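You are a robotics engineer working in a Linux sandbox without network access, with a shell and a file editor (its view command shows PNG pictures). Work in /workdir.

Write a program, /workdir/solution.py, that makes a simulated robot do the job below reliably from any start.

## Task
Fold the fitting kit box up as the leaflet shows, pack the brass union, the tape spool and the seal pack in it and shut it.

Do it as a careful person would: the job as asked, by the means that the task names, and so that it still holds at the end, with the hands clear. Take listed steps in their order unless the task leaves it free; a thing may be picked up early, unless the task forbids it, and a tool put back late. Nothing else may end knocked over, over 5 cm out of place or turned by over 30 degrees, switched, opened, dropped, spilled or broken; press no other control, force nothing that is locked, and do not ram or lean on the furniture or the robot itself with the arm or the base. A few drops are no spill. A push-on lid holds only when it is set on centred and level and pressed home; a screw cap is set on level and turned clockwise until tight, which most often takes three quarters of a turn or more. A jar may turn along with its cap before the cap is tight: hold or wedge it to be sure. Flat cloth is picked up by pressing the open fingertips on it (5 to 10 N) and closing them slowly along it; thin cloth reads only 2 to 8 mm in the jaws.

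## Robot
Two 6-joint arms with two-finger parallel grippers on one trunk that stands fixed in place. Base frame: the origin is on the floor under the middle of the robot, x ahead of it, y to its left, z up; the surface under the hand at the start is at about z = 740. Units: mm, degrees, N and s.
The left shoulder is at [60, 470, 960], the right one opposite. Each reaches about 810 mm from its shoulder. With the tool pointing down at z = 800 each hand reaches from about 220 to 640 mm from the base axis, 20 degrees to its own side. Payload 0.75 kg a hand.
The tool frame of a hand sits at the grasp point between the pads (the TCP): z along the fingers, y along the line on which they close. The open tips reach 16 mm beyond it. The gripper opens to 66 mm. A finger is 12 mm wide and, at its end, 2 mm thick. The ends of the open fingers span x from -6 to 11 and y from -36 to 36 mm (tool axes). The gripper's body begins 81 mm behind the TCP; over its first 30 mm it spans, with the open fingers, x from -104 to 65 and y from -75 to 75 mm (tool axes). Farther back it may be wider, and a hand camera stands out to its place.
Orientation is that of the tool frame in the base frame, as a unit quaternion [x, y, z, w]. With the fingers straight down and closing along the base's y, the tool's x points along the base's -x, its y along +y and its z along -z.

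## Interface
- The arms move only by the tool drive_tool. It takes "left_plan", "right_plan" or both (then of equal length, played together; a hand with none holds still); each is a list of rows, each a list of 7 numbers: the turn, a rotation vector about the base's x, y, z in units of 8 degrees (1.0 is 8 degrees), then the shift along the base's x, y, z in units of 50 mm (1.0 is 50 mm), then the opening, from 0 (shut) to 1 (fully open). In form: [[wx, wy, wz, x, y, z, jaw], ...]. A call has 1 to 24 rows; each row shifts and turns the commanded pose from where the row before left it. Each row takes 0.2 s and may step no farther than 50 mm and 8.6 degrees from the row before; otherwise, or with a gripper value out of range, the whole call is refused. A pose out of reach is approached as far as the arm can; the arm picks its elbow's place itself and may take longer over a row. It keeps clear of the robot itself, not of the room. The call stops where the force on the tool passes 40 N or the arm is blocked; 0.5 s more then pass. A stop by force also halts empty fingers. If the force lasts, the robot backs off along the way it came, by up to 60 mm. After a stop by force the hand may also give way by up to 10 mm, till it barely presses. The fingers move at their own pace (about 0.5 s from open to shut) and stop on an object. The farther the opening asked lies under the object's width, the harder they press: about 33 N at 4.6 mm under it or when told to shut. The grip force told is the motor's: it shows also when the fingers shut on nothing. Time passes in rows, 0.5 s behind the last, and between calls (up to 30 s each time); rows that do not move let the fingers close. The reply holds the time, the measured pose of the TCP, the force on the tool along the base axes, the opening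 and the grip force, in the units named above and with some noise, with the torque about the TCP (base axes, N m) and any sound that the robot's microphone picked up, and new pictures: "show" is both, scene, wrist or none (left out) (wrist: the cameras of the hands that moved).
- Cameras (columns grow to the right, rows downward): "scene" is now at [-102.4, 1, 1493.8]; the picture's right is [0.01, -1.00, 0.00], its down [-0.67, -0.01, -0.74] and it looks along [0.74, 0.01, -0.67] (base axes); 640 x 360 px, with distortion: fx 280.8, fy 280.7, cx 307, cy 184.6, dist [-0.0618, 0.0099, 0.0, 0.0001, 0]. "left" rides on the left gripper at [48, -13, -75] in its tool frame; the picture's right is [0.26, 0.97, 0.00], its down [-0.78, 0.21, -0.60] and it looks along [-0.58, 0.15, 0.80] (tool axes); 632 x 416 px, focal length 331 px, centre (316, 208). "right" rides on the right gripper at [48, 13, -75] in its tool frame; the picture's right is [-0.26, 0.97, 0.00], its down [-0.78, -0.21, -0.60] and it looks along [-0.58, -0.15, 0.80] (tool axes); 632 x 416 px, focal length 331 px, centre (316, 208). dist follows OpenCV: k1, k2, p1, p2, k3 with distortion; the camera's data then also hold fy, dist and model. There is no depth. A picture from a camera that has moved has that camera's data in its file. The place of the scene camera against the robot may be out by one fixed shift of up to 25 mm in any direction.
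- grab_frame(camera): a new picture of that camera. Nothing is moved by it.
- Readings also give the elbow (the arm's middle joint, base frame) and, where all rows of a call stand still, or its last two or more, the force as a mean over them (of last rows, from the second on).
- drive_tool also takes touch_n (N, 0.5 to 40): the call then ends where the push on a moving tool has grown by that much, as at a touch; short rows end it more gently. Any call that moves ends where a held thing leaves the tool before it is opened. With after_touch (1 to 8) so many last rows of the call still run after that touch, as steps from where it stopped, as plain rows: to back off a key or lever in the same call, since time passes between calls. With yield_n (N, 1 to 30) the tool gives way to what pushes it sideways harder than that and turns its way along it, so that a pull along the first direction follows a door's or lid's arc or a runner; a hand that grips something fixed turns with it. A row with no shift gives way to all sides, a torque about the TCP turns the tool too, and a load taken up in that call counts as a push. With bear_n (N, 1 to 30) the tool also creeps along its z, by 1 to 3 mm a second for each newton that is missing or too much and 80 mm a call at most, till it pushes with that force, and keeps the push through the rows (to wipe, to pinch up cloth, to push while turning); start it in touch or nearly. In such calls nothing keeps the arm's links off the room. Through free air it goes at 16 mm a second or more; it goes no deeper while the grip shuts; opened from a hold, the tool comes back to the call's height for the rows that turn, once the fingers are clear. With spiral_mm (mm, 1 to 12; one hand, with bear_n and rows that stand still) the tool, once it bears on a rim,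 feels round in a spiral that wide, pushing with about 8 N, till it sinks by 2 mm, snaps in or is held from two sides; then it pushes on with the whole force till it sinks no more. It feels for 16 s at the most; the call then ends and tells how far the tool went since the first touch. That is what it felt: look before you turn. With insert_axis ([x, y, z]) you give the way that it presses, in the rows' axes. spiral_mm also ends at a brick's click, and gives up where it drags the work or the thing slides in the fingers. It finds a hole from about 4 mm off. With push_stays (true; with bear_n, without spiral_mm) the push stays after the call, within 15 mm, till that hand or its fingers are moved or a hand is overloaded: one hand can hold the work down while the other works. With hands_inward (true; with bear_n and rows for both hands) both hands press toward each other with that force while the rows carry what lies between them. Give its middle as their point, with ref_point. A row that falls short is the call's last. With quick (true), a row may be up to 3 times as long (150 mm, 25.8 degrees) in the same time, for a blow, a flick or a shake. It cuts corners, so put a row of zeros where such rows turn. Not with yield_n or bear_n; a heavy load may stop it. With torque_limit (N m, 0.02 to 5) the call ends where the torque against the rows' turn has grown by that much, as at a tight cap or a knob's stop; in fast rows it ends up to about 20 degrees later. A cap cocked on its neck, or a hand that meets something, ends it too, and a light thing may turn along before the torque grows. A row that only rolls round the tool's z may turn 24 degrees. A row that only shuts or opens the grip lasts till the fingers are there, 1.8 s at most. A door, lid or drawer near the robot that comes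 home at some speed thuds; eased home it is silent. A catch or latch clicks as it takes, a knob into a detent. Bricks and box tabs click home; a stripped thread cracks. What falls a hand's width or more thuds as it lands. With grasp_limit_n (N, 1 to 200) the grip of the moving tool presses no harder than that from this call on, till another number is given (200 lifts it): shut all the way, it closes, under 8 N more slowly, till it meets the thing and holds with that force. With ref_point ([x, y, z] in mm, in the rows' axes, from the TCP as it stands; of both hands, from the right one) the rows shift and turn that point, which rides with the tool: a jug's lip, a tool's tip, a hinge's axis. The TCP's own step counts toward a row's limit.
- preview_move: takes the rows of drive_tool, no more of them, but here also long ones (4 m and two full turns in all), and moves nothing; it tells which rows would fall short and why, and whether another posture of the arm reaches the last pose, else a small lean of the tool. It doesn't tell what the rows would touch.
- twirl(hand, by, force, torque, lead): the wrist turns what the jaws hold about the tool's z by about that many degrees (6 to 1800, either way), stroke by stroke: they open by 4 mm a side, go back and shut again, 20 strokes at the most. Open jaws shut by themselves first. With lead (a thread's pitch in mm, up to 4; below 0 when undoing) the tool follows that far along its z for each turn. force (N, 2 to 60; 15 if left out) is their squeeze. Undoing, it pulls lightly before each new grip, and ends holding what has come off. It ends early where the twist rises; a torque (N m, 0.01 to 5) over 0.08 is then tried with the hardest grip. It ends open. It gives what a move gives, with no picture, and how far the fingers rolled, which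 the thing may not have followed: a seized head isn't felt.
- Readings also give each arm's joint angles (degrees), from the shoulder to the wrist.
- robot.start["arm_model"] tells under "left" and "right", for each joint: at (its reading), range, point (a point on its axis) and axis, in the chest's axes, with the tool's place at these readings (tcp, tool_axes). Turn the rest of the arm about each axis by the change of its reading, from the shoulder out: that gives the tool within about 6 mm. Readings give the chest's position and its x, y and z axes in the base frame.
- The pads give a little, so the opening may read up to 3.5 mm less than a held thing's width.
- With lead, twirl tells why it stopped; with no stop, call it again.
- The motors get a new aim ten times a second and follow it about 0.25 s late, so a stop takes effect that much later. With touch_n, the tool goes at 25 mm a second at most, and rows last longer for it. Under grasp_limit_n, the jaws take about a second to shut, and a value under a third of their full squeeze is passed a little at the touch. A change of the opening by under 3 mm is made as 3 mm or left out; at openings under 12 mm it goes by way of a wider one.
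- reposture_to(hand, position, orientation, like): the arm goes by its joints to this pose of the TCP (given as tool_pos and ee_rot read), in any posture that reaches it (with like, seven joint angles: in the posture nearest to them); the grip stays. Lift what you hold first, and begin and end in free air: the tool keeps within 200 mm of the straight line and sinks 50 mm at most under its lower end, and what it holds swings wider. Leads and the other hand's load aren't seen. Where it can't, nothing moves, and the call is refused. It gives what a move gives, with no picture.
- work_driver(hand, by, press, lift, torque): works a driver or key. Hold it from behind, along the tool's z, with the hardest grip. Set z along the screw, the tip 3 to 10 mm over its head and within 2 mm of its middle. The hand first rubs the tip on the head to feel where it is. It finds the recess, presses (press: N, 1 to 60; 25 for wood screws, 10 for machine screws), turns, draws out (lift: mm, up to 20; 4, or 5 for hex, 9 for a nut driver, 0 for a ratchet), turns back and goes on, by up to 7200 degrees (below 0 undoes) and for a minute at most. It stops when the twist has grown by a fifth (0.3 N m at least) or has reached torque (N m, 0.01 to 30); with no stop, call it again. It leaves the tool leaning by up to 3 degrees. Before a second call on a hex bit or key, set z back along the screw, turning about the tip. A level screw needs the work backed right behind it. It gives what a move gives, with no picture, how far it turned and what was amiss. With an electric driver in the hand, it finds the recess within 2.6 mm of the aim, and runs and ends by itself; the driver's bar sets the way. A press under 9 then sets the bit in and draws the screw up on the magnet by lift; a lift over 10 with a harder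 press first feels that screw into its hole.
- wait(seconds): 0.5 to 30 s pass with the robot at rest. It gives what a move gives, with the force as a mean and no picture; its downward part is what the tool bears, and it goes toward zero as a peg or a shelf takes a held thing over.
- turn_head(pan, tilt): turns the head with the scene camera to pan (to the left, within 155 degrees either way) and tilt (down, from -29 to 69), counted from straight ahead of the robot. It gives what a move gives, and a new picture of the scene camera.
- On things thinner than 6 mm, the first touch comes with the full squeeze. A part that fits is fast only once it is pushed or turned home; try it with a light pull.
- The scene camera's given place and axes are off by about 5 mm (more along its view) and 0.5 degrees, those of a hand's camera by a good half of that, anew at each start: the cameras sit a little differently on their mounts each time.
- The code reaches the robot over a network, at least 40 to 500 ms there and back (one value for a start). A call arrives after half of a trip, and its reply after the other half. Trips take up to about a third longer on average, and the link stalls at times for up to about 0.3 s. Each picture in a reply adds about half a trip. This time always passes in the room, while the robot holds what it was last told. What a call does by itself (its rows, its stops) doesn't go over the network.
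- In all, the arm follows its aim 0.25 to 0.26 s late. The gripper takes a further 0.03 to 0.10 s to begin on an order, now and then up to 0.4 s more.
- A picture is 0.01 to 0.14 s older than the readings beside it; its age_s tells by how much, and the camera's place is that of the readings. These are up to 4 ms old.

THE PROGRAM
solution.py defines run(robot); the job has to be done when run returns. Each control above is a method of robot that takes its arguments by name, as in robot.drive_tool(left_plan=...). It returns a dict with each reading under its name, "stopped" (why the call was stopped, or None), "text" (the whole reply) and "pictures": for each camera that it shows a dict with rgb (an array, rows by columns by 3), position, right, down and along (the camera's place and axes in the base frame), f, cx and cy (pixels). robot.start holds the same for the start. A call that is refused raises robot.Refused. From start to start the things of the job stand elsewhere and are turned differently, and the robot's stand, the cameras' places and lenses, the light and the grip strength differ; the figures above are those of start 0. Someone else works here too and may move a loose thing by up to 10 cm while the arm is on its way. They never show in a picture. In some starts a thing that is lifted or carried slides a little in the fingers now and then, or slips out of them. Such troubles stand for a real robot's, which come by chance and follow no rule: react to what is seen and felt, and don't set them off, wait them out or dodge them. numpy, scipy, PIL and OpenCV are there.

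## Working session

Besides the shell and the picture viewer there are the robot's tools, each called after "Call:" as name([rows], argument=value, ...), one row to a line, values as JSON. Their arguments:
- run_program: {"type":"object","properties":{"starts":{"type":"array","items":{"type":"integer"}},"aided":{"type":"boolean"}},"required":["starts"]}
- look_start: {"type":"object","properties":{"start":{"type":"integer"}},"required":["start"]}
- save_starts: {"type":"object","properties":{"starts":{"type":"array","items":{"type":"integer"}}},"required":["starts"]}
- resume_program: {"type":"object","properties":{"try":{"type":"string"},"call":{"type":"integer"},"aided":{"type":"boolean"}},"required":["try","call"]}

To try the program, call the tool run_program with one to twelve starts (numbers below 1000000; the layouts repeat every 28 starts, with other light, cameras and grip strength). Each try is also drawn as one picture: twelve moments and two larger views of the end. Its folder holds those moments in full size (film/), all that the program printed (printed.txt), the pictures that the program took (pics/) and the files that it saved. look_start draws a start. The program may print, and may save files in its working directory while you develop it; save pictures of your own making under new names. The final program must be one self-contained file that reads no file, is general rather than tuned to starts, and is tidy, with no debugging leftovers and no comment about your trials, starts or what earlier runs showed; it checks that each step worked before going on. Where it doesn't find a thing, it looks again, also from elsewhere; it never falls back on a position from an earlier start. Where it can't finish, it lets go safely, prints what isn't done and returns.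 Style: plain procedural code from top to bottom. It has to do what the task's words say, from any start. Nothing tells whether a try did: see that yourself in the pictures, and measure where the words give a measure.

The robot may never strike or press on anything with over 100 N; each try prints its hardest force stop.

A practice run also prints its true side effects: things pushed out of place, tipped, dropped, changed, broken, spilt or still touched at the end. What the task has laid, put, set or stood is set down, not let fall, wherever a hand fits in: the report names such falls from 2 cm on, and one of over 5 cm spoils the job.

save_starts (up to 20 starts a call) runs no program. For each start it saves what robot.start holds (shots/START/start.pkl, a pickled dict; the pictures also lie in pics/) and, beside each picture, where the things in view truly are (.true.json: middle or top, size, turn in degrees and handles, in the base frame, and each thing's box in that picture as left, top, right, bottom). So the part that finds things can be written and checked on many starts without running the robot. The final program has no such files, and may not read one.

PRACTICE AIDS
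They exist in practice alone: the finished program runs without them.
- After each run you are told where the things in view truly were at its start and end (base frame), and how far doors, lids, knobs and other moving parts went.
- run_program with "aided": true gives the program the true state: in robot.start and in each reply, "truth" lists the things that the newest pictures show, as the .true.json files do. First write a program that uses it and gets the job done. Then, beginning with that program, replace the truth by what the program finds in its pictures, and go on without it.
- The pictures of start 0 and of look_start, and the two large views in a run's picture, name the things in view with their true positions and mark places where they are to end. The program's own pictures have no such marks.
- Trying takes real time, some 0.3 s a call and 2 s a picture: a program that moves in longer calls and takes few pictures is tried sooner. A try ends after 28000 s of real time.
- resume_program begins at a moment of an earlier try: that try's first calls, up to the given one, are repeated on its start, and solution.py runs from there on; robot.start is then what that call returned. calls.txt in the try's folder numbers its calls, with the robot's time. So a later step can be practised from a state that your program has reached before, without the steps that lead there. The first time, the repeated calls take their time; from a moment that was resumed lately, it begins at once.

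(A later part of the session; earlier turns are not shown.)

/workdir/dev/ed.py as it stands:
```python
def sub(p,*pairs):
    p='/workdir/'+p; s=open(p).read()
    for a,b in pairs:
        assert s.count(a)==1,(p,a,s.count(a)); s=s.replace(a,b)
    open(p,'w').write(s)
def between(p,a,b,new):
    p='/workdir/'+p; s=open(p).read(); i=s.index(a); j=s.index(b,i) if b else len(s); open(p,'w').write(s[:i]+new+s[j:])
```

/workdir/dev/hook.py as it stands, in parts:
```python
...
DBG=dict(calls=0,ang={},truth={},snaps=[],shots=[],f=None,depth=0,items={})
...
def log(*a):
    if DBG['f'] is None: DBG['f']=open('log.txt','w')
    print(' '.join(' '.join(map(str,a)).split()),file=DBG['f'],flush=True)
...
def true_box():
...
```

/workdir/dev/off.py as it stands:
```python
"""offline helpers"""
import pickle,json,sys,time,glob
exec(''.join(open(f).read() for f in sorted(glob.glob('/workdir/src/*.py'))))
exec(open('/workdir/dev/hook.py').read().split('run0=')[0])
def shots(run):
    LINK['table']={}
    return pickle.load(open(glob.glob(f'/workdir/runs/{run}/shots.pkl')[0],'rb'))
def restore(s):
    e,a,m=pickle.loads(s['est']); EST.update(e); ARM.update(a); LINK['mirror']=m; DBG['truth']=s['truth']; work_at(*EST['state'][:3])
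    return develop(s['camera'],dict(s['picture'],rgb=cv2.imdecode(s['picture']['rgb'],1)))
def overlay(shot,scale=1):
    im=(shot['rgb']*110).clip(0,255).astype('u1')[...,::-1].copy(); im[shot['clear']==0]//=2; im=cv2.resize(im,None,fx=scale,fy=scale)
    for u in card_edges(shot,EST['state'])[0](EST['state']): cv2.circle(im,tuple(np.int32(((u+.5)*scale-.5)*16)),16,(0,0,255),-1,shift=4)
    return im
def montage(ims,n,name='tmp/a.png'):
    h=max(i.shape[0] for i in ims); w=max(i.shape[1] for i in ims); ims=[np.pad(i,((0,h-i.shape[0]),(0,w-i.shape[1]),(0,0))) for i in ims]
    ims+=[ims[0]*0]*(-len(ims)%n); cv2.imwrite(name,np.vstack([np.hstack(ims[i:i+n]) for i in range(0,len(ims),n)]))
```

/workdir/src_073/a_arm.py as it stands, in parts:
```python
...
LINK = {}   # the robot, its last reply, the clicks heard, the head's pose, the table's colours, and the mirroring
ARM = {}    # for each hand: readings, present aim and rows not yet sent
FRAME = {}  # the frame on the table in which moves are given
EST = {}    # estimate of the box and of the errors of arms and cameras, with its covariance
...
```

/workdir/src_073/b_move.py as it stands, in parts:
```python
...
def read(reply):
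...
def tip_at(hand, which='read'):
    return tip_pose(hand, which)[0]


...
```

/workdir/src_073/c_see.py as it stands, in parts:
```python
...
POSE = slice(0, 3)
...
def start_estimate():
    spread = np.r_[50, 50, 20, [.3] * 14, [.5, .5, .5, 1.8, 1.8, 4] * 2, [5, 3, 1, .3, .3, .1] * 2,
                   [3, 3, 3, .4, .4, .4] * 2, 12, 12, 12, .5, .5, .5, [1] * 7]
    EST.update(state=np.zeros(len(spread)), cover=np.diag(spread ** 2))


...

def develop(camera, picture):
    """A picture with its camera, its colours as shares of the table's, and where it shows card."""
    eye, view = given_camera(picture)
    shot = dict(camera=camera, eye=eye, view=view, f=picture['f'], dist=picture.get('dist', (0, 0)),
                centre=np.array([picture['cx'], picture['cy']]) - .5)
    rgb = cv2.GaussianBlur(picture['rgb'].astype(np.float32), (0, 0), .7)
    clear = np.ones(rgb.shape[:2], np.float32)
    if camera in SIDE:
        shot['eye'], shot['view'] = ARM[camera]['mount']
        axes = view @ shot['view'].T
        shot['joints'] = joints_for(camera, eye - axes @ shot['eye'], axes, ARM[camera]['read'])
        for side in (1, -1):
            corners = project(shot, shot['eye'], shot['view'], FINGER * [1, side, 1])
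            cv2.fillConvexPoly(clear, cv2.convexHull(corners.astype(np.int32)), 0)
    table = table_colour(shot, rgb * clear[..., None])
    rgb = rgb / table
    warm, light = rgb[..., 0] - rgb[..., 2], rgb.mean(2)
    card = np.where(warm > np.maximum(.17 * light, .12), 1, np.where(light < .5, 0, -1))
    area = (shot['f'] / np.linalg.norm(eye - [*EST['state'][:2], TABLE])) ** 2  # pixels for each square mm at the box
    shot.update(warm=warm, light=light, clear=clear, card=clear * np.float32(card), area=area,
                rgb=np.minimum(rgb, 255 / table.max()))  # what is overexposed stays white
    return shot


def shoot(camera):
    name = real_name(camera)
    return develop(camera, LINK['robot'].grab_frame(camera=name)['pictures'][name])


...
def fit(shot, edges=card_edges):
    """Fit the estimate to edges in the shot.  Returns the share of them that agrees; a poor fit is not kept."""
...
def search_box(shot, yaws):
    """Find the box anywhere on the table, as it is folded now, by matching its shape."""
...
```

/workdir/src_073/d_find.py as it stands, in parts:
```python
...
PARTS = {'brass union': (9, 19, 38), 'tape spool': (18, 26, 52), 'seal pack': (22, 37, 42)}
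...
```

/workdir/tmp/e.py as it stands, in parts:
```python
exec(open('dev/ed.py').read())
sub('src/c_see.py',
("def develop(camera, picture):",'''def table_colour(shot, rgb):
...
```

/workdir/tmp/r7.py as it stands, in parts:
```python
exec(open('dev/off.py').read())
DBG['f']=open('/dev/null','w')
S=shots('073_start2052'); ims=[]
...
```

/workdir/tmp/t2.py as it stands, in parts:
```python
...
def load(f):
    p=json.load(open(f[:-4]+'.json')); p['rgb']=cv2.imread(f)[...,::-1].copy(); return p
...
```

View /workdir/tmp/a.png

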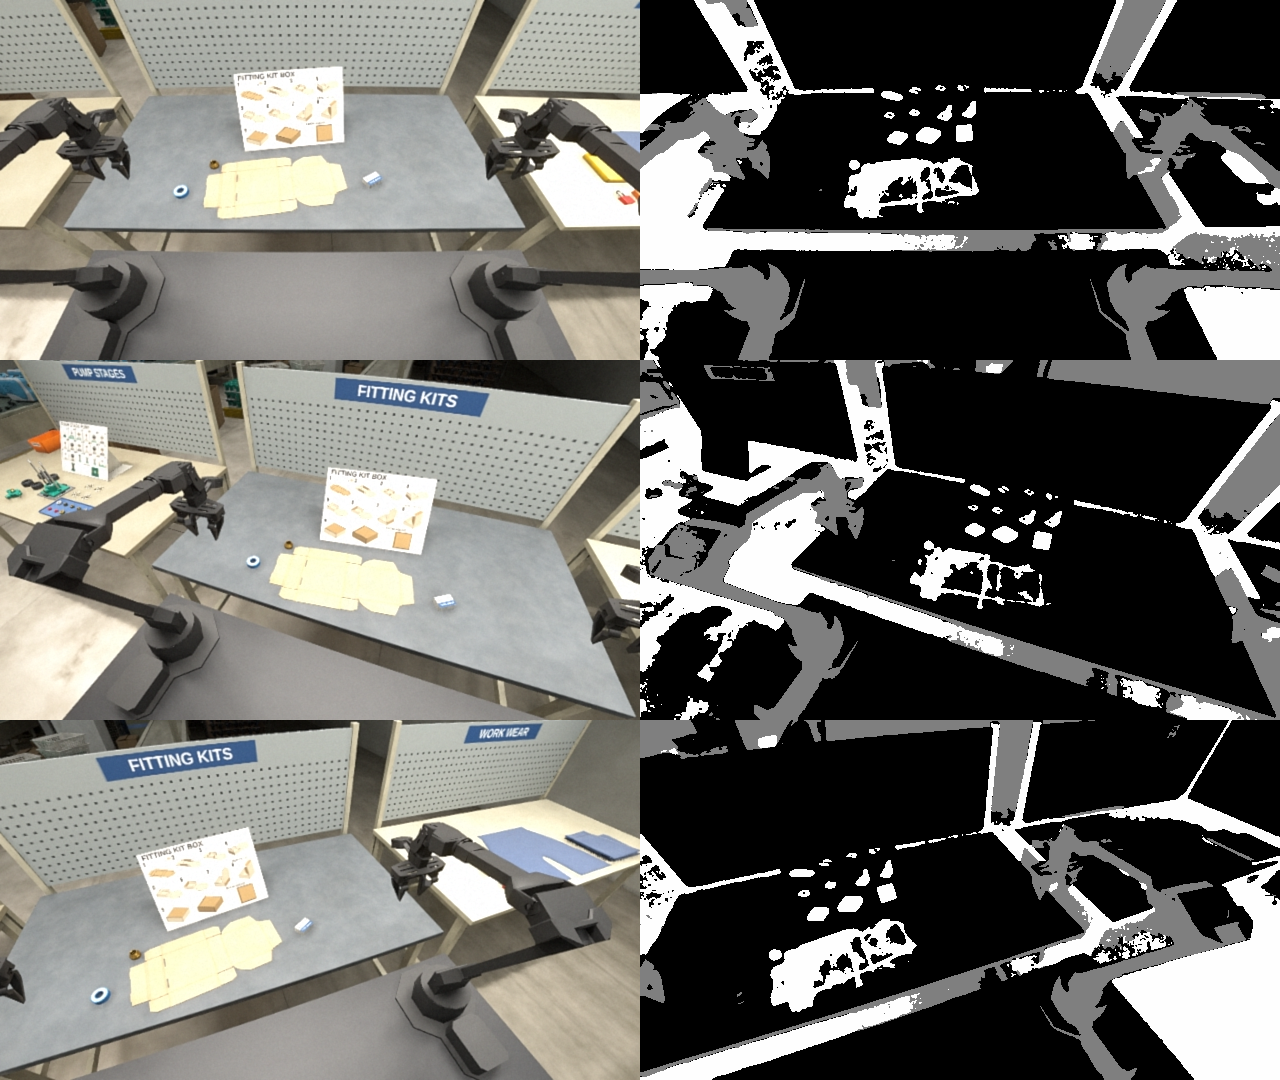

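```bash
cd /workdir && cat > tmp/r8.py <<'EOF'
exec(open('dev/off.py').read())
DBG['f']=open('/dev/null','w'); cv2.setNumThreads(1)
src=open('src/c_see.py').read(); src=src[src.index('def develop'):src.index('def shoot')]
V={'old':src}
base=src.replace("    rgb = rgb / table\n","    ceiling = 255 / table.max(); rgb = np.minimum(rgb / table, ceiling)\n")
V['cls']=base.replace("warm > np.maximum(.17 * light, .12)","warm > np.where(rgb[..., 0] > .95 * ceiling, .07, np.maximum(.17 * light, .12))")
V['uncap']=src.replace("    rgb = rgb / table\n","    burnt = rgb[..., 0] > 242; rgb = rgb / table\n").replace("warm > np.maximum(.17 * light, .12)","np.where(burnt, 255 / table.max() - rgb[..., 2] > .07, warm > np.maximum(.17 * light, .12))")
def dev(s,gain):
    e,a,m=pickle.loads(s['est']); EST.update(e); ARM.update(a); LINK['mirror']=m; DBG['truth']=s['truth']
    return develop(s['camera'],dict(s['picture'],rgb=(cv2.imdecode(s['picture']['rgb'],1)*gain).clip(0,255).astype('u1')))
for spec in sys.argv[1:]:
    run,md=spec.split(':'); S=shots(run); first={}
    for s in S: first.setdefault(s['camera'],s)
    for s in first.values(): dev(s,1.)
    T=dict(LINK['table'])
    gains={c:{'asis':1.,'bright':max(185/t.mean(),1),'warm':max(170/t.mean(),1)*np.array([1.1,1,.88])/(t/t.mean()),'cold':max(170/t.mean(),1)*np.array([.9,1,1.1])/(t/t.mean())}[md] for c,t in T.items()}
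    for v,code in V.items():
        exec(code); LINK['table']={}
        for c,s in first.items(): dev(s,gains[c])
        shot=dev(S[0],gains['scene']); start_estimate(); search_box(shot,range(90,270,4)); f0=fit(shot); e0=np.linalg.norm(EST['state'][:2]-true_box()[:2]); R={'scene':[],'hand':[]}
        for k,s in enumerate(S):
            if k<5 or s['call']>260 or (k>16 and k%3): continue
            shot=dev(s,gains[s['camera']])
            if s['camera']!='scene' and min(np.linalg.norm(tip_at(s['camera'])[:2]-(FRAME['axes'].T@(np.array(s['truth'][n]['centre'])-FRAME['origin']))[:2]) for n in PARTS if n in s['truth'])<20: continue
            EST['cover'][POSE, POSE] += np.diag([4, 4, 2]) ** 2; b=true_box(); r=fit(shot); R['scene' if s['camera']=='scene' else 'hand'].append((r,np.linalg.norm(EST['state'][:2]-b[:2])))
        print(f'{spec[9:]:12} {v:6} first {f0:.2f} {e0:.0f}',*[f"{c} {np.percentile(np.array(r)[:,0],[0,15,50]).round(2).tolist()} err {np.median(np.array(r)[:,1]):.1f}" for c,r in R.items()],flush=True)
EOF
export OMP_NUM_THREADS=1 OPENBLAS_NUM_THREADS=1; timeout 550 python3 tmp/r8.py 073_start2052:asis 072_start2037:asis 072_start2037:bright 072_start2037:cold 072_start2037:warm 072_start2001:asis 072_start2001:bright > tmp/o1 2>&1 & timeout 550 python3 tmp/r8.py 073_start2007:asis 073_start2007:bright 073_start2007:cold 073_start2007:warm 072_start44:asis 072_start44:bright 072_start1018:asis > tmp/o2 2>&1; wait; cat tmp/o1 tmp/o2
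```

```text
Traceback (most recent call last):
  File "/workdir/tmp/r8.py", line 24, in <module>
    if s['camera']!='scene' and min(np.linalg.norm(tip_at(s['camera'])[:2]-(FRAME['axes'].T@(np.array(s['truth'][n]['centre'])-FRAME['origin']))[:2]) for n in PARTS if n in s['truth'])<20: continue
                                ~~~^^^^^^^^^^^^^^^^^^^^^^^^^^^^^^^^^^^^^^^^^^^^^^^^^^^^^^^^^^^^^^^^^^^^^^^^^^^^^^^^^^^^^^^^^^^^^^^^^^^^^^^^^^^^^^^^^^^^^^^^^^^^^^^^^^^^^^^^^^^^^^^^^^^^^
  File "/workdir/tmp/r8.py", line 24, in <genexpr>
    if s['camera']!='scene' and min(np.linalg.norm(tip_at(s['camera'])[:2]-(FRAME['axes'].T@(np.array(s['truth'][n]['centre'])-FRAME['origin']))[:2]) for n in PARTS if n in s['truth'])<20: continue
                                                   ~~~~~~^^^^^^^^^^^^^
  File "<string>", line 205, in tip_at
  File "<string>", line 201, in tip_pose
KeyError: 'axes'
Traceback (most recent call last):
  File "/workdir/tmp/r8.py", line 24, in <module>
    if s['camera']!='scene' and min(np.linalg.norm(tip_at(s['camera'])[:2]-(FRAME['axes'].T@(np.array(s['truth'][n]['centre'])-FRAME['origin']))[:2]) for n in PARTS if n in s['truth'])<20: continue
                                ~~~^^^^^^^^^^^^^^^^^^^^^^^^^^^^^^^^^^^^^^^^^^^^^^^^^^^^^^^^^^^^^^^^^^^^^^^^^^^^^^^^^^^^^^^^^^^^^^^^^^^^^^^^^^^^^^^^^^^^^^^^^^^^^^^^^^^^^^^^^^^^^^^^^^^^^
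  File "/workdir/tmp/r8.py", line 24, in <genexpr>
    if s['camera']!='scene' and min(np.linalg.norm(tip_at(s['camera'])[:2]-(FRAME['axes'].T@(np.array(s['truth'][n]['centre'])-FRAME['origin']))[:2]) for n in PARTS if n in s['truth'])<20: continue
                                                   ~~~~~~^^^^^^^^^^^^^
  File "<string>", line 205, in tip_at
  File "<string>", line 201, in tip_pose
KeyError: 'axes'
```

```bash
cd /workdir && python3 - <<'EOF'
s=open('tmp/r8.py').read().split('\n')
s=[l if "min(np.linalg.norm(tip_at" not in l else "            if s['camera']!='scene' and 22<s['call']<side: continue" for l in s]
s='\n'.join(s).replace("    T=dict(LINK['table'])\n","    T=dict(LINK['table']); side=[x[0] for x in pickle.load(open(f'runs/{run}/snaps.pkl','rb')) if x[1]=='fold_side'][0]\n")
open('tmp/r8.py','w').write(s)
EOF
export OMP_NUM_THREADS=1 OPENBLAS_NUM_THREADS=1; timeout 550 python3 tmp/r8.py 073_start2052:asis 072_start2037:asis 072_start2037:bright 072_start2037:cold 072_start2037:warm 072_start2001:asis 072_start2001:bright > tmp/o1 2>&1 & timeout 550 python3 tmp/r8.py 073_start2007:asis 073_start2007:bright 073_start2007:cold 073_start2007:warm 072_start44:asis 072_start44:bright 072_start1018:asis > tmp/o2 2>&1; wait; cat tmp/o1 tmp/o2
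```

```text
2052:asis    old    first 0.45 36 scene [0.49, 0.67, 0.79] err 3.4 hand [0.0, 0.06, 0.43] err 6.9
2052:asis    cls    first 0.97 20 scene [0.56, 0.78, 0.91] err 3.1 hand [0.0, 0.07, 0.92] err 6.9
2052:asis    uncap  first 0.96 20 scene [0.56, 0.78, 0.91] err 3.1 hand [0.0, 0.07, 0.92] err 6.9
2037:asis    old    first 0.96 14 scene [0.92, 0.96, 0.97] err 4.7 hand [0.0, 0.13, 0.82] err 5.1
2037:asis    cls    first 0.96 14 scene [0.92, 0.96, 0.97] err 4.7 hand [0.0, 0.13, 0.82] err 5.1
2037:asis    uncap  first 0.96 14 scene [0.92, 0.96, 0.97] err 4.7 hand [0.0, 0.13, 0.82] err 5.1
2037:bright  old    first 0.36 20 scene [0.34, 0.38, 0.84] err 4.6 hand [0.0, 0.13, 0.53] err 5.6
2037:bright  cls    first 0.96 15 scene [0.92, 0.95, 0.96] err 4.6 hand [0.0, 0.13, 0.74] err 6.0
2037:bright  uncap  first 0.96 15 scene [0.91, 0.95, 0.96] err 4.6 hand [0.0, 0.13, 0.61] err 5.5
2037:cold    old    first 0.96 14 scene [0.92, 0.96, 0.96] err 4.6 hand [0.0, 0.13, 0.82] err 5.2
2037:cold    cls    first 0.96 15 scene [0.92, 0.95, 0.96] err 4.5 hand [0.0, 0.13, 0.86] err 5.6
2037:cold    uncap  first 0.96 14 scene [0.92, 0.96, 0.96] err 4.6 hand [0.0, 0.13, 0.81] err 5.2
2037:warm    old    first 0.09 369 scene [0.2, 0.22, 0.75] err 4.7 hand [0.0, 0.14, 0.33] err 5.6
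2037:warm    cls    first 0.96 17 scene [0.91, 0.94, 0.96] err 4.7 hand [0.0, 0.13, 0.43] err 5.9
2037:warm    uncap  first 0.95 17 scene [0.91, 0.95, 0.96] err 4.7 hand [0.0, 0.13, 0.57] err 5.6
2001:asis    old    first 1.00 7 scene [0.9, 0.94, 0.99] err 2.2 hand [0.0, 0.65, 0.98] err 2.4
2001:asis    cls    first 1.00 8 scene [0.9, 0.94, 0.99] err 2.3 hand [0.0, 0.77, 0.98] err 2.6
2001:asis    uncap  first 1.00 7 scene [0.9, 0.94, 0.99] err 2.2 hand [0.0, 0.71, 0.98] err 2.4
2001:bright  old    first 1.00 8 scene [0.9, 0.95, 0.98] err 2.3 hand [0.0, 0.62, 0.98] err 2.6
2001:bright  cls    first 0.12 377 scene [0.73, 0.82, 0.89] err 3.4 hand [0.0, 0.67, 0.96] err 2.5
2001:bright  uncap  first 0.15 377 scene [0.86, 0.91, 0.94] err 2.8 hand [0.0, 0.73, 0.95] err 2.7
2007:asis    old    first 0.76 13 scene [0.74, 0.76, 0.83] err 5.3 hand [0.0, 0.44, 0.89] err 5.5
2007:asis    cls    first 0.76 13 scene [0.74, 0.76, 0.83] err 5.3 hand [0.0, 0.44, 0.87] err 5.5
2007:asis    uncap  first 0.76 13 scene [0.74, 0.76, 0.83] err 5.3 hand [0.0, 0.44, 0.89] err 5.5
2007:bright  old    first 0.52 17 scene [0.53, 0.55, 0.74] err 5.2 hand [0.0, 0.44, 0.89] err 5.4
2007:bright  cls    first 0.74 16 scene [0.73, 0.75, 0.82] err 5.2 hand [0.0, 0.47, 0.88] err 5.2
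2007:bright  uncap  first 0.72 15 scene [0.7, 0.72, 0.82] err 5.2 hand [0.0, 0.44, 0.89] err 5.4
2007:cold    old    first 0.75 13 scene [0.74, 0.75, 0.84] err 5.2 hand [0.0, 0.45, 0.88] err 5.5
2007:cold    cls    first 0.74 14 scene [0.75, 0.75, 0.85] err 5.1 hand [0.0, 0.47, 0.88] err 5.4
2007:cold    uncap  first 0.75 13 scene [0.74, 0.75, 0.84] err 5.2 hand [0.0, 0.46, 0.87] err 5.5
2007:warm    old    first 0.23 611 scene [0.1, 0.11, 0.48] err 5.7 hand [0.0, 0.39, 0.72] err 5.4
2007:warm    cls    first 0.66 16 scene [0.68, 0.69, 0.79] err 5.4 hand [0.0, 0.45, 0.88] err 5.2
2007:warm    uncap  first 0.70 16 scene [0.69, 0.7, 0.8] err 5.4 hand [0.0, 0.44, 0.87] err 5.2
44:asis      old    first 0.84 3 scene [0.84, 0.84, 0.96] err 3.5 hand [0.0, 0.09, 0.81] err 4.0
44:asis      cls    first 0.84 3 scene [0.84, 0.84, 0.96] err 3.5 hand [0.0, 0.09, 0.81] err 3.9
44:asis      uncap  first 0.84 3 scene [0.84, 0.84, 0.96] err 3.5 hand [0.0, 0.09, 0.81] err 4.0
44:bright    old    first 0.08 451 scene [0.68, 0.69, 0.91] err 3.4 hand [0.0, 0.07, 0.49] err 3.4
44:bright    cls    first 0.83 3 scene [0.82, 0.82, 0.95] err 3.6 hand [0.0, 0.1, 0.66] err 3.7
44:bright    uncap  first 0.83 3 scene [0.81, 0.82, 0.96] err 3.7 hand [0.0, 0.09, 0.59] err 3.7
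1018:asis    old    first 1.00 4 scene [0.77, 0.85, 0.97] err 3.8 hand [0.0, 0.0, 0.75] err 3.5
1018:asis    cls    first 1.00 4 scene [0.77, 0.85, 0.97] err 3.8 hand [0.0, 0.0, 0.76] err 3.6
1018:asis    uncap  first 1.00 4 scene [0.77, 0.85, 0.97] err 3.8 hand [0.0, 0.0, 0.75] err 3.5
```

```bash
cd /workdir && cat > tmp/r9.py <<'EOF'
import sys; a=sys.argv[1:]; sys.argv=['']
exec(open('tmp/r8.py').read())
ims=[]
for spec in a:
    run,lum=spec.split(':'); S=shots(run); dev(S[0],1.); g=float(lum)/LINK['table']['scene'].mean(); print(LINK['table']); LINK['table']={}; exec(V['cls']); shot=dev(S[0],g)
    ims+=[(cv2.imdecode(S[0]['picture']['rgb'],1)*g).clip(0,255).astype('u1')[...,::-1],np.dstack([shot['card']*127+127]*3).astype('u1')]
montage(ims,2)
EOF
python3 tmp/r9.py 072_start2001:185 072_start2001:150 067_start37:165
```

```text
{'scene': array([103.3, 128.4, 146.4], dtype=float32)}
{'scene': array([103.3, 128.4, 146.4], dtype=float32)}
{'scene': array([116.9, 115.8, 116.1], dtype=float32)}
```

View /workdir/tmp/a.png

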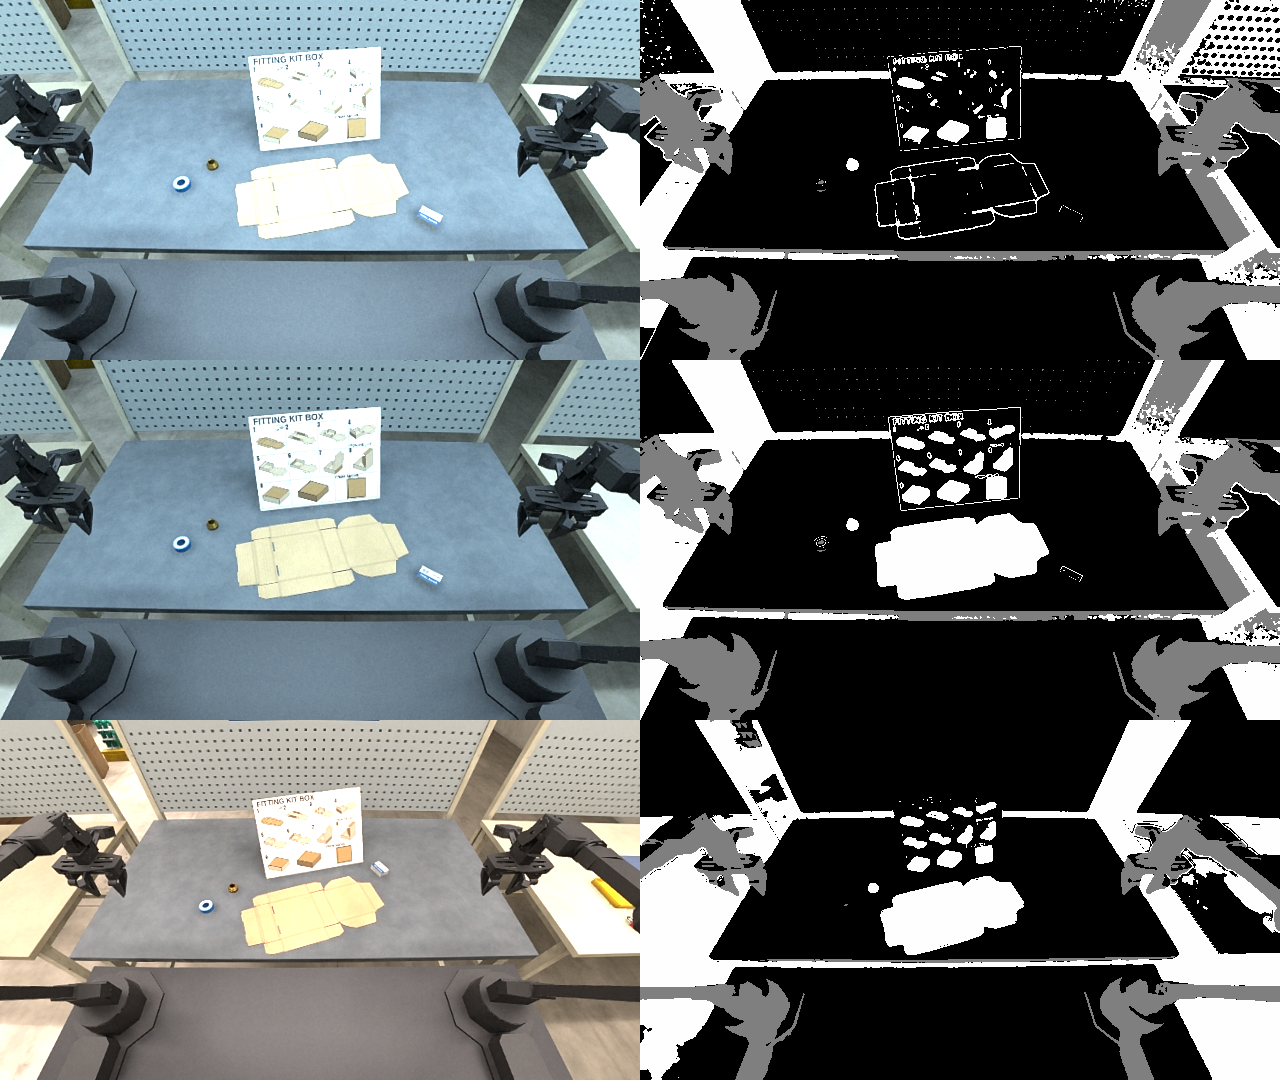

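```bash
cd /workdir && python3 - <<'EOF'
exec(open('dev/ed.py').read())
sub('src/c_see.py',("""    rgb = rgb / table
    warm, light = rgb[..., 0] - rgb[..., 2], rgb.mean(2)
    card = np.where(warm > np.maximum(.17 * light, .12), 1, np.where(light < .5, 0, -1))
""","""    ceiling = 255 / table.max()  # overexposed white stays white, and overexposed card keeps only a little warmth
    rgb = np.minimum(rgb / table, ceiling)
    warm, light = rgb[..., 0] - rgb[..., 2], rgb.mean(2)
    enough = np.where(rgb[..., 0] > .95 * ceiling, .07, np.maximum(.17 * light, .12))
    card = np.where(warm > enough, 1, np.where(light < .5, 0, -1))
"""),("""    shot.update(warm=warm, light=light, clear=clear, card=clear * np.float32(card), area=area,
                rgb=np.minimum(rgb, 255 / table.max()))  # what is overexposed stays white
""","""    shot.update(rgb=rgb, warm=warm, light=light, clear=clear, card=clear * np.float32(card), area=area)
"""))
EOF
export OMP_NUM_THREADS=1 OPENBLAS_NUM_THREADS=1
(timeout 540 python3 tmp/r2.py now s asis,bright,warm,cold) > tmp/o1 2>&1 & (timeout 540 python3 tmp/r2.py now bt asis,bright,warm,cold) > tmp/o2 2>&1; wait; cat tmp/o1 tmp/o2
```

```text
asis   scene seal  n32 true 0.71 0.75 0.76 0.76 0.86 false 0.43 0.42 0.41 0.41 0.36 margin 0.34 err 4.0 9 2015 327 1008 23 553 -228
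asis   hand  seal  n67 true 0.67 0.71 0.77 0.78 0.84 false 0.65 0.62 0.62 0.38 0.29 margin 0.36 err 3.0 7 44 30 33 292 392 400
bright scene seal  n32 true 0.44 0.65 0.69 0.71 0.80 false 0.51 0.42 0.42 0.42 0.37 margin 0.11 err 3.8 11 2015 327 2001 315 409 0
bright hand  seal  n67 true 0.77 0.77 0.77 0.79 0.83 false 0.64 0.62 0.61 0.39 0.30 margin 0.42 err 3.0 7 2052 350 33 292 392 400
warm   scene seal  n32 true 0.70 0.73 0.76 0.77 0.85 false 0.48 0.44 0.44 0.43 0.38 margin 0.34 err 3.6 9 2015 327 2001 27 703 162
warm   hand  seal  n67 true 0.00 0.76 0.77 0.79 0.84 false 0.64 0.62 0.61 0.38 0.30 margin 0.00 err 3.0 182 2001 34 33 292 392 400
cold   scene seal  n32 true 0.51 0.67 0.70 0.75 0.81 false 0.42 0.42 0.41 0.41 0.36 margin 0.16 err 4.1 11 2015 327 44 311 373 18
cold   hand  seal  n67 true 0.73 0.77 0.77 0.78 0.83 false 0.64 0.62 0.61 0.39 0.30 margin 0.38 err 3.0 7 2031 335 33 292 392 400
('warm', 'hand') (np.float64(0.0), np.float64(0.0), np.float64(182.43354954612926), '072_start2001', 34)
('bright', 'scene') (np.float64(0.44429646107345755), np.float64(0.33200572581470983), np.float64(2.0), '072_start2015', 327)
asis   scene brass n204 true 0.78 0.78 0.79 0.82 0.92 false 0.33 0.31 0.31 0.22 0.15 margin 0.55 err 4.1 13 2036 27 35 262 322 -33
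asis   scene tape  n202 true 0.64 0.64 0.65 0.69 0.74 false 0.40 0.40 0.38 0.36 0.34 margin 0.31 err 3.6 9 2052 372 47 23 463 -300
asis   hand  brass n95 true 0.71 0.73 0.74 0.76 0.78 false 0.36 0.34 0.33 0.20 0.00 margin 0.44 err 3.4 11 2036 249 45 29 482 376
asis   hand  tape  n90 true 0.64 0.77 0.79 0.82 0.85 false 0.46 0.44 0.43 0.30 0.26 margin 0.37 err 3.4 10 2052 314 47 30 432 -318
bright scene brass n137 true 0.78 0.78 0.79 0.82 0.92 false 0.63 0.56 0.34 0.26 0.16 margin 0.26 err 4.0 11 2036 27 1008 39 748 -102
bright scene tape  n135 true 0.63 0.63 0.63 0.67 0.75 false 0.38 0.36 0.35 0.34 0.33 margin 0.31 err 3.2 9 2052 343 35 297 394 9
bright hand  brass n65 true 0.72 0.73 0.74 0.75 0.77 false 0.32 0.28 0.26 0.19 0.00 margin 0.51 err 3.4 8 2036 249 37 33 537 314
bright hand  tape  n59 true 0.64 0.78 0.78 0.81 0.86 false 0.38 0.38 0.37 0.32 0.27 margin 0.37 err 3.4 8 2052 314 33 294 352 382
warm   scene brass n137 true 0.78 0.79 0.80 0.82 0.92 false 0.42 0.36 0.34 0.24 0.16 margin 0.47 err 4.0 11 2036 27 1008 39 748 -102
warm   scene tape  n135 true 0.65 0.65 0.65 0.71 0.77 false 0.37 0.36 0.36 0.36 0.34 margin 0.34 err 3.6 9 2052 372 37 42 655 -294
warm   hand  brass n65 true 0.72 0.73 0.74 0.75 0.77 false 0.32 0.28 0.26 0.19 0.00 margin 0.51 err 3.4 8 2036 249 37 33 537 314
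warm   hand  tape  n59 true 0.64 0.77 0.81 0.81 0.86 false 0.39 0.38 0.38 0.32 0.27 margin 0.37 err 3.4 8 2052 314 2031 335 472 -472
cold   scene brass n137 true 0.78 0.79 0.80 0.82 0.92 false 0.34 0.32 0.32 0.23 0.16 margin 0.59 err 4.1 11 2036 27 35 262 322 -33
cold   scene tape  n135 true 0.61 0.61 0.61 0.68 0.74 false 0.36 0.35 0.35 0.34 0.33 margin 0.30 err 3.2 7 2052 372 2048 27 490 285
cold   hand  brass n65 true 0.72 0.73 0.74 0.75 0.77 false 0.32 0.28 0.26 0.19 0.00 margin 0.51 err 3.4 8 2036 249 37 33 537 314
cold   hand  tape  n59 true 0.64 0.77 0.81 0.81 0.86 false 0.41 0.38 0.38 0.32 0.26 margin 0.37 err 3.4 8 2052 314 2031 335 473 -471
```

```bash
cd /workdir && for d in runs/06[5-9]_* runs/07*; do grep -H -A1 "STOP.*held thing" $d/log.txt | grep -E "pick|pack|put_down|move_aside|let_go" | cut -c1-170; done; echo; grep -H "^EXC" runs/06[5-9]_*/log.txt runs/07*/log.txt | sed 's/.*EXC//' | cut -c1-100 | sort | uniq -c
```

```text
runs/073_start2011/log.txt-#37 79s pick:886 l[361 317 23] e[-1 0 -0] g26

      4  drag_blank RuntimeError('the right hand cannot reach its work')
      1  fold_ear RuntimeError('the box is not in sight, or not in the shape it should have')
      3  fold_ear RuntimeError('the right hand cannot reach its work')
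      4  fold_side RuntimeError('the right hand cannot reach its work')
      1  move_aside RuntimeError('the brass union is not firmly in the hand')
      2  pack RuntimeError('the seal pack has moved')
      1  pack RuntimeError('the seal pack is not firmly in the hand')
      2  pack RuntimeError('the tape spool has moved')
      5  pack RuntimeError('the tape spool is not firmly in the hand')
      8  pack RuntimeError('the tape spool is not where it was seen')
```

```bash
cd /workdir && grep -H "^EXC" runs/06[5-9]_*/log.txt runs/07*/log.txt | grep -v 072_start2052 | cut -c1-120; python3 - <<'EOF'
import pickle,glob,numpy as np,re
# look for parts that slid in the fingers or were moved by someone: compare true part positions in the logs
for d in sorted(glob.glob('runs/05[5-9]_*')+glob.glob('runs/06*')+glob.glob('runs/07*')):
    try: L=open(d+'/log.txt').read().split('\n')
    except FileNotFoundError: continue
    for i,l in enumerate(L):
        if ('slipped' in l or 'firmly' in l) and l.startswith('EXC'): print(d[5:],l[:80],'|',L[i-1][:110])
EOF
```

```text
runs/065_start17/log.txt:EXC drag_blank RuntimeError('the right hand cannot reach its work')
runs/065_start17/log.txt:EXC fold_side RuntimeError('the right hand cannot reach its work')
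runs/065_start17/log.txt:EXC drag_blank RuntimeError('the right hand cannot reach its work')
runs/065_start17/log.txt:EXC fold_side RuntimeError('the right hand cannot reach its work')
runs/065_start17/log.txt:EXC drag_blank RuntimeError('the right hand cannot reach its work')
runs/065_start17/log.txt:EXC fold_side RuntimeError('the right hand cannot reach its work')
runs/065_start17/log.txt:EXC drag_blank RuntimeError('the right hand cannot reach its work')
runs/065_start17/log.txt:EXC fold_side RuntimeError('the right hand cannot reach its work')
runs/065_start26/log.txt:EXC pack RuntimeError('the tape spool has moved')
runs/067_start37/log.txt:EXC pack RuntimeError('the tape spool is not where it was seen')
runs/067_start44/log.txt:EXC pack RuntimeError('the tape spool is not where it was seen')
runs/067_start44/log.txt:EXC pack RuntimeError('the tape spool is not where it was seen')
runs/067_start44/log.txt:EXC pack RuntimeError('the tape spool is not where it was seen')
runs/067_start44/log.txt:EXC pack RuntimeError('the tape spool is not where it was seen')
runs/067_start44/log.txt:EXC pack RuntimeError('the tape spool is not where it was seen')
runs/067_start44/log.txt:EXC pack RuntimeError('the tape spool is not where it was seen')
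runs/067_start44/log.txt:EXC pack RuntimeError('the tape spool is not where it was seen')
runs/072_start2008/log.txt:EXC fold_ear RuntimeError('the right hand cannot reach its work')
runs/072_start2008/log.txt:EXC fold_ear RuntimeError('the right hand cannot reach its work')
runs/072_start2008/log.txt:EXC fold_ear RuntimeError('the right hand cannot reach its work')
runs/072_start2015/log.txt:EXC pack RuntimeError('the seal pack is not firmly in the hand')
runs/072_start2031/log.txt:EXC pack RuntimeError('the seal pack has moved')
runs/073_start2010/log.txt:EXC pack RuntimeError('the seal pack has moved')
runs/073_start2011/log.txt:EXC move_aside RuntimeError('the brass union is not firmly in the hand')
runs/073_start2052/log.txt:EXC fold_ear RuntimeError('the box is not in sight, or not in the shape it should have')
058_start25 EXC move_aside RuntimeError('the part has slipped out of the hand') | #38 90s put_down:840 l[496 279 1] e[-3 3 -1] g0 brass[391 273 752 0]
058_start7 EXC move_aside RuntimeError('the seal pack is not firmly in the hand') | #33 70s pick:830 r[283 -221 20] e[-2 -1 -3] g0
059_start8 EXC move_aside RuntimeError('the seal pack is not firmly in the hand') | #48 115s pick:853 r[503 -247 20] e[-2 -2 -3] g0
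060_start10 EXC move_aside RuntimeError('the seal pack is not firmly in the hand') | #46 113s pick:853 r[439 -271 21] e[-1 0 -2] g0
060_start17 EXC move_aside RuntimeError('the tape spool is not firmly in the hand') | spot 323 171
060_start17 EXC move_aside RuntimeError('the tape spool is not firmly in the hand') | spot 325 163
060_start17 EXC move_aside RuntimeError('the tape spool is not firmly in the hand') | spot 323 169
060_start17 EXC move_aside RuntimeError('the tape spool is not firmly in the hand') | spot 322 167
060_start17 EXC move_aside RuntimeError('the tape spool is not firmly in the hand') | spot 323 170
060_start17 EXC move_aside RuntimeError('the tape spool is not firmly in the hand') | spot 321 173
072_start2015 EXC pack RuntimeError('the seal pack is not firmly in the hand') | #296 698s pick:877 r[523 -385 20] e[-3 0 -3] g41 seal [523 -387 763 1]
072_start2052 EXC pack RuntimeError('the tape spool is not firmly in the hand') | #338 862s pick:877 r[521 -377 23] e[2 1 -0] g0 seal [531 -386 751 0]
072_start2052 EXC pack RuntimeError('the tape spool is not firmly in the hand') | #367 918s pick:877 r[536 -374 23] e[2 3 -0] g0 seal [536 -385 751 0]
072_start2052 EXC pack RuntimeError('the tape spool is not firmly in the hand') | #383 950s pick:877 r[540 -372 23] e[1 2 -0] g0 seal [536 -385 751 0]
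072_start2052 EXC pack RuntimeError('the tape spool is not firmly in the hand') | #399 985s pick:877 r[540 -375 23] e[2 1 -0] g0 seal [537 -384 751 0]
072_start2052 EXC pack RuntimeError('the tape spool is not firmly in the hand') | #415 1017s pick:877 r[545 -373 25] e[4 0 2] g0 seal [544 -381 751 0]
073_start2011 EXC move_aside RuntimeError('the brass union is not firmly in the hand') | #37 79s pick:886 l[361 317 23] e[-1 0 -0] g26
```

```bash
cd /workdir && for d in runs/067_* runs/07*; do echo "$d $(grep SOUND $d/log.txt | sed "s/SOUND//; s/heard://g" | tr -d '\n' | cut -c1-150)"; done
```

```text
runs/067_start31  [' click, click']
runs/067_start33  [' click, click']
runs/067_start34  [' click, click']
runs/067_start35  [' click, click']
runs/067_start36  [' click, click']
runs/067_start37  [' click, click']
runs/067_start39  [' click, click']
runs/067_start42  [' click, click']
runs/067_start44  [' click, click']
runs/067_start45  [' click, click']
runs/067_start47  [' click, click']
runs/067_start53  [' click, click']
runs/072_start1007  [' click, click']
runs/072_start1008  [' click, click']
runs/072_start1018  [' click, click']
runs/072_start2001  [' click, click']
runs/072_start2008  [' click, click']
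runs/072_start2015  [' click, click']
runs/072_start2031  [' click, click']
runs/072_start2036  [' click, click']
runs/072_start2037  [' click, click']
runs/072_start2048  [' click, click']
runs/072_start2052  [' click, click']
runs/072_start44  [' click, click']
runs/073_start2002  [' click, click']
runs/073_start2003  [' click, click']
runs/073_start2004  [' click, click']
runs/073_start2005  [' click, click']
runs/073_start2006  [' click, click']
runs/073_start2007  [' click, click']
runs/073_start2008  [' click, click']
runs/073_start2010  [' click, click']
runs/073_start2011  [' click, click']
runs/073_start2013  [' click, click']
runs/073_start2015  [' click, click']
runs/073_start2052  [' click, click']
```

```bash
cd /workdir && grep -l "box has moved" runs/*/log.txt | head; grep -c "" runs/073_start2010/calls.txt; python3 - <<'EOF'
import glob,re,numpy as np
for d in sorted(glob.glob('runs/05[5-9]_*')+glob.glob('runs/06*')+glob.glob('runs/07*')):
    try: L=open(d+'/log.txt').read().split('\n')
    except FileNotFoundError: continue
    last={}
    for l in L:
        for n,v in re.findall(r'(brass|tape |seal )\[([-\d ]+)\]',l):
            p=np.array(v.split(),float)
            if n in last and np.linalg.norm(p[:2]-last[n][:2])>30 and last[n][2]<757 and p[2]<757 and not re.search('put_down|pack:|park',l): print(d[5:],n,last[n],p,l[:60])
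            last[n]=p
        m=re.search(r'box\[(-?\d+) (-?\d+) (-?\d+)\]',l)
        if m and max(abs(int(m[1])),abs(int(m[2])))>35: print(d[5:],'BOX',l[:140])
EOF
```

```text
347
055_start13 seal  [ 350. -454.  751.    0.] [ 355. -508.  751.    0.] #262 698s pick:769 r[351 -455 63] e[-1 -2 -2] g66 seal [355 
056_start14 tape  [502. 274. 750.   1.] [461. 183. 752.   0.] #13 23s main:1467 l[398 61 74] e[-2 1 -1] g0 tape [461 183 7
056_start14 brass [643. 214. 752.   0.] [700. 175. 753.   0.] #51 101s pick:769 l[623 224 59] e[-2 0 -4] g66 brass[700 175
057_start25 tape  [674. 222. 749.   0.] [732. 214. 749.   0.] #6 13s pick:769 l[646 217 61] e[3 -4 1] g66 tape [732 214 74
058_start1 seal  [360. -28. 754.   0.] [358. -60. 754.   0.] #339 786s shut_lid:1428 l[1 -84 38] e[1 1 -4] g66 r[3 79 185
058_start14 seal  [361. -28. 754.   0.] [358. -63. 754.   0.] #370 832s shut_lid:1428 l[-1 -85 40] e[-1 0 -2] g66 r[4 82 1
058_start19 seal  [362. -29. 754.   0.] [359. -59. 754.   0.] #354 815s shut_lid:1428 l[0 -84 38] e[0 1 -4] g66 r[2 80 185
058_start6 BOX #282 689s park:331 l[45 -496 258] e[0 1 -2] g66 r[134 500 258] e[1 1 -2] g66 box[0 46 -5] lid=-1 w-=97
058_start7 seal  [ 288. -223.  751.    0.] [ 247. -293.  751.    0.] #29 63s pick:822 r[283 -222 35] e[-1 -1 -5] g66 seal [247 -2
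058_start7 BOX #56 111s drag_blank:954 l[6 -203 3] e[3 -88 -0] g0 r[4 132 4] e[3 -81 1] g0 box[-0 -88 1] top=1
058_start7 BOX #57 113s let_go:857 l[7 -203 3] e[1 0 -0] g12 r[4 131 4] e[0 -1 0] g12 box[-0 -88 1]
058_start7 BOX #58 115s let_go:860 l[9 -209 118] e[3 -6 -2] g12 r[6 131 115] e[2 0 -5] g12 box[-0 -88 1]
058_start7 BOX #59 119s park:331 l[53 -505 261] e[3 -5 1] g66 r[122 497 259] e[2 -1 -1] g66 box[-0 -88 1]
058_start9 BOX #186 454s let_go:857 l[3 -79 61] e[1 -1 -2] g12 r[-2 37 5] e[0 0 -0] g12 box[16 -42 9] e-+=73 top=79 e++=74 inner=100
058_start9 BOX #187 456s let_go:860 l[6 -83 110] e[3 -5 -10] g12 r[0 37 115] e[1 1 -5] g12 box[16 -42 9]
058_start9 BOX #188 461s park:331 l[43 -499 254] e[1 -2 -6] g66 r[143 498 258] e[1 0 -2] g66 box[16 -42 9]
058_start9 BOX #193 470s drag_blank:954 l[32 -165 -0] e[29 -46 -3] g0 r[-31 166 5] e[-32 -49 2] g0 box[12 -40 11]
058_start9 BOX #194 472s let_go:857 l[32 -164 -0] e[0 1 0] g12 r[-32 164 5] e[0 -1 1] g12 box[12 -40 11]
058_start9 BOX #195 474s let_go:860 l[34 -167 118] e[2 -3 -2] g12 r[-31 165 114] e[0 -1 -6] g12 box[12 -40 11]
058_start9 BOX #196 478s park:331 l[54 -498 259] e[3 1 -1] g66 r[119 494 257] e[-1 -4 -3] g66 box[12 -40 11]
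059_start11 BOX #204 540s lock_tabs:1185 l[4 -78 51] e[4 -1 -4] g8 Fl24 box[-71 -74 89] top=82 front=90
059_start11 BOX #205 542s withdraw:341 l[4 -78 116] e[4 -1 -4] g8 r[1 202 149] e[1 2 -1] g0 box[-70 -74 89]t2 top=81 front=90 back=-3 lid=-2
059_start11 BOX #206 544s withdraw:346 l[-17 -267 159] e[-2 -1 -1] g66 r[56 289 161] e[3 -1 1] g66 box[-68 -75 89] back=0
059_start11 BOX #209 548s let_go:876 l[-17 -268 159] e[0 -1 0] g66 r[57 289 161] e[1 0 -0] g66 box[-68 -75 89]
059_start11 BOX #210 550s let_go:883 l[-17 -268 159] e[0 -1 0] g66 box[-68 -75 89]
059_start11 BOX #211 552s let_go:883 r[57 289 161] e[0 0 0] g66 box[-68 -75 89]
059_start11 BOX #212 554s let_go:889 l[-15 -269 219] e[2 -2 -0] g66 r[62 316 215] e[2 0 1] g66 box[-68 -75 89]
059_start11 BOX #213 559s park:354 l[30 -495 259] e[2 -2 -1] g66 r[151 500 262] e[2 1 2] g66 box[-68 -75 89]
059_start11 BOX #216 563s let_go:876 l[30 -495 259] e[0 0 -0] g66 r[152 500 262] e[1 0 -0] g66 box[-68 -75 89]
059_start11 BOX #217 564s let_go:883 l[30 -495 259] e[0 -1 -0] g66 box[-68 -75 89]
059_start11 BOX #218 566s let_go:883 r[152 501 262] e[0 0 -0] g66 box[-68 -75 89]
059_start11 BOX #219 567s let_go:889 l[30 -495 259] e[0 0 -1] g66 r[152 501 262] e[0 0 -0] g66 box[-68 -75 89]
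059_start11 BOX #220 569s park:354 l[29 -495 256] e[2 -2 -4] g66 r[149 501 259] e[0 1 -1] g66 box[-68 -75 89]
059_start8 seal  [ 502. -245.  751.    0.] [ 414. -245.  751.    0.] #44 107s pick:845 r[505 -245 40] e[0 0 0] g66 seal [414 -245
060_start0 tape  [355. 453. 749.   0.] [384. 495. 749.   0.] #265 755s pick:845 l[358 454 39] e[0 0 -1] g66 tape [384 495
060_start10 seal  [ 439. -268.  751.    0.] [ 487. -337.  751.    0.] #42 104s pick:845 r[438 -273 40] e[-1 -1 -0] g66 seal [487 -
063_start3 brass [364.  65. 755.   0.] [349.  97. 755.   0.] #337 806s go:1640 l[6 -59 86] e[6 8 1] g66 r[-4 18 92] e[-4 
063_start3 tape  [425.  62. 752.   0.] [410.  91. 752.   0.] #337 806s go:1640 l[6 -59 86] e[6 8 1] g66 r[-4 18 92] e[-4 
063_start3 seal  [364.  16. 754.   0.] [350.  46. 754.   0.] #337 806s go:1640 l[6 -59 86] e[6 8 1] g66 r[-4 18 92] e[-4 
063_start3 BOX #337 806s go:1640 l[6 -59 86] e[6 8 1] g66 r[-4 18 92] e[-4 -11 17] g66 box[1 -44 2] brass[349 97 755 0] tape [410 91 752 0] seal [350 46 75
063_start3 BOX #338 808s go:1640 l[8 -64 56] e[8 10 1] g66 r[-4 14 89] e[-4 -11 24] g66 Fr22 box[1 -49 2] brass[349 102 755 0] tape [411 96 752 0] seal [35
063_start3 BOX #339 809s go:1640 r[-5 15 87] e[-5 -10 25] g66 Fr27 box[0 -49 2] back=77 e-+=143
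063_start3 BOX #340 811s go:1640 l[-1 -170 130] e[-1 0 -0] g66 r[-7 19 81] e[-7 -6 19] g66 Fr22 box[0 -49 2] e-+=139 s-=92
063_start3 BOX #341 813s go:1640 r[-7 18 80] e[-7 -7 26] g66 Fr31 box[0 -50 2] back=78 e-+=137
063_start3 BOX #342 waited box[0 -50 2] back=81 lid=58 e-+=120
063_start3 BOX #343 820s go:1640 l[0 -171 130] e[0 -1 -0] g66 r[-1 47 118] e[-1 3 -2] g66 box[0 -50 2] lid=53 back=52 e-+=92
063_start3 BOX #344 822s go:1640 l[6 -267 160] e[0 0 -0] g66 r[25 295 160] e[1 1 0] g66 box[0 -50 2]
063_start3 BOX #347 825s go:1640 l[0 -120 109] e[0 0 -1] g66 r[0 351 219] e[0 1 -1] g0 box[-1 -39 0]
063_start3 BOX #356 846s go:1640 l[-1 -83 128] e[-1 0 -1] g66 r[-1 28 86] e[-1 -3 5] g66 box[-8 -55 7] brass[352 113 755 0] tape [414 115 752 0] seal [359 
063_start3 BOX #357 849s go:1640 l[6 -59 86] e[6 8 1] g66 r[6 20 82] e[6 -9 6] g66 box[-5 -65 6] brass[349 124 755 0] tape [411 124 752 0] seal [354 73 754
063_start3 BOX #358 851s go:1640 l[9 -66 56] e[9 8 0] g66 r[4 18 72] e[4 -8 7] g66 box[-6 -74 5] brass[350 134 755 0] tape [412 133 752 0] seal [355 82 754
063_start3 BOX #359 853s go:1640 r[2 21 66] e[2 -4 4] g66 box[-6 -74 5]
063_start3 BOX #360 855s go:1640 l[0 -169 130] e[0 1 -0] g66 r[1 28 55] e[1 3 -7] g66 box[-6 -75 5]
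063_start3 BOX #361 857s go:1640 r[1 31 42] e[1 7 -12] g66 box[-5 -84 5] brass[348 143 755 0] tape [411 143 752 0] seal [354 91 754 0] back=57 e++=92 lid=5
063_start3 BOX #362 waited box[-5 -84 5]
063_start3 BOX #363 863s go:1640 l[1 -169 130] e[1 1 0] g66 r[0 45 117] e[0 1 -3] g66 box[-5 -84 5] back=52
063_start3 BOX #364 866s go:1640 l[-2 -254 161] e[1 2 1] g66 r[34 304 161] e[-2 1 1] g66 box[-5 -84 5]
065_start26 tape  [402. 417. 749.   0.] [472. 447. 749.   0.] #273 707s pick:851 l[396 416 38] e[0 -2 -2] g66 tape [472 44
067_start31 seal  [ 453. -349.  751.    0.] [ 501. -386.  751.    0.] #27 62s pick:849 r[453 -348 72] e[-1 3 -3] g66 seal [501 -38
067_start37 tape  [478. 394. 749.   0.] [434. 333. 749.   0.] #297 691s pick:857 l[476 398 40] e[1 0 -0] g66 tape [434 333
072_start2008 brass [481. 397. 752.   0.] [558. 389. 753.   1.] #273 656s pick:859 l[473 397 73] e[1 1 -2] g66 brass[558 389
072_start2031 seal  [ 501. -383.  751.    0.] [ 467. -468.  751.    0.] #321 748s pick:867 r[496 -384 39] e[0 0 -1] g66 seal [467 -4
073_start2010 seal  [ 351. -453.  751.    0.] [ 351. -531.  751.    0.] #291 660s pick:876 r[346 -454 39] e[-2 -1 -1] g66 seal [351 
```

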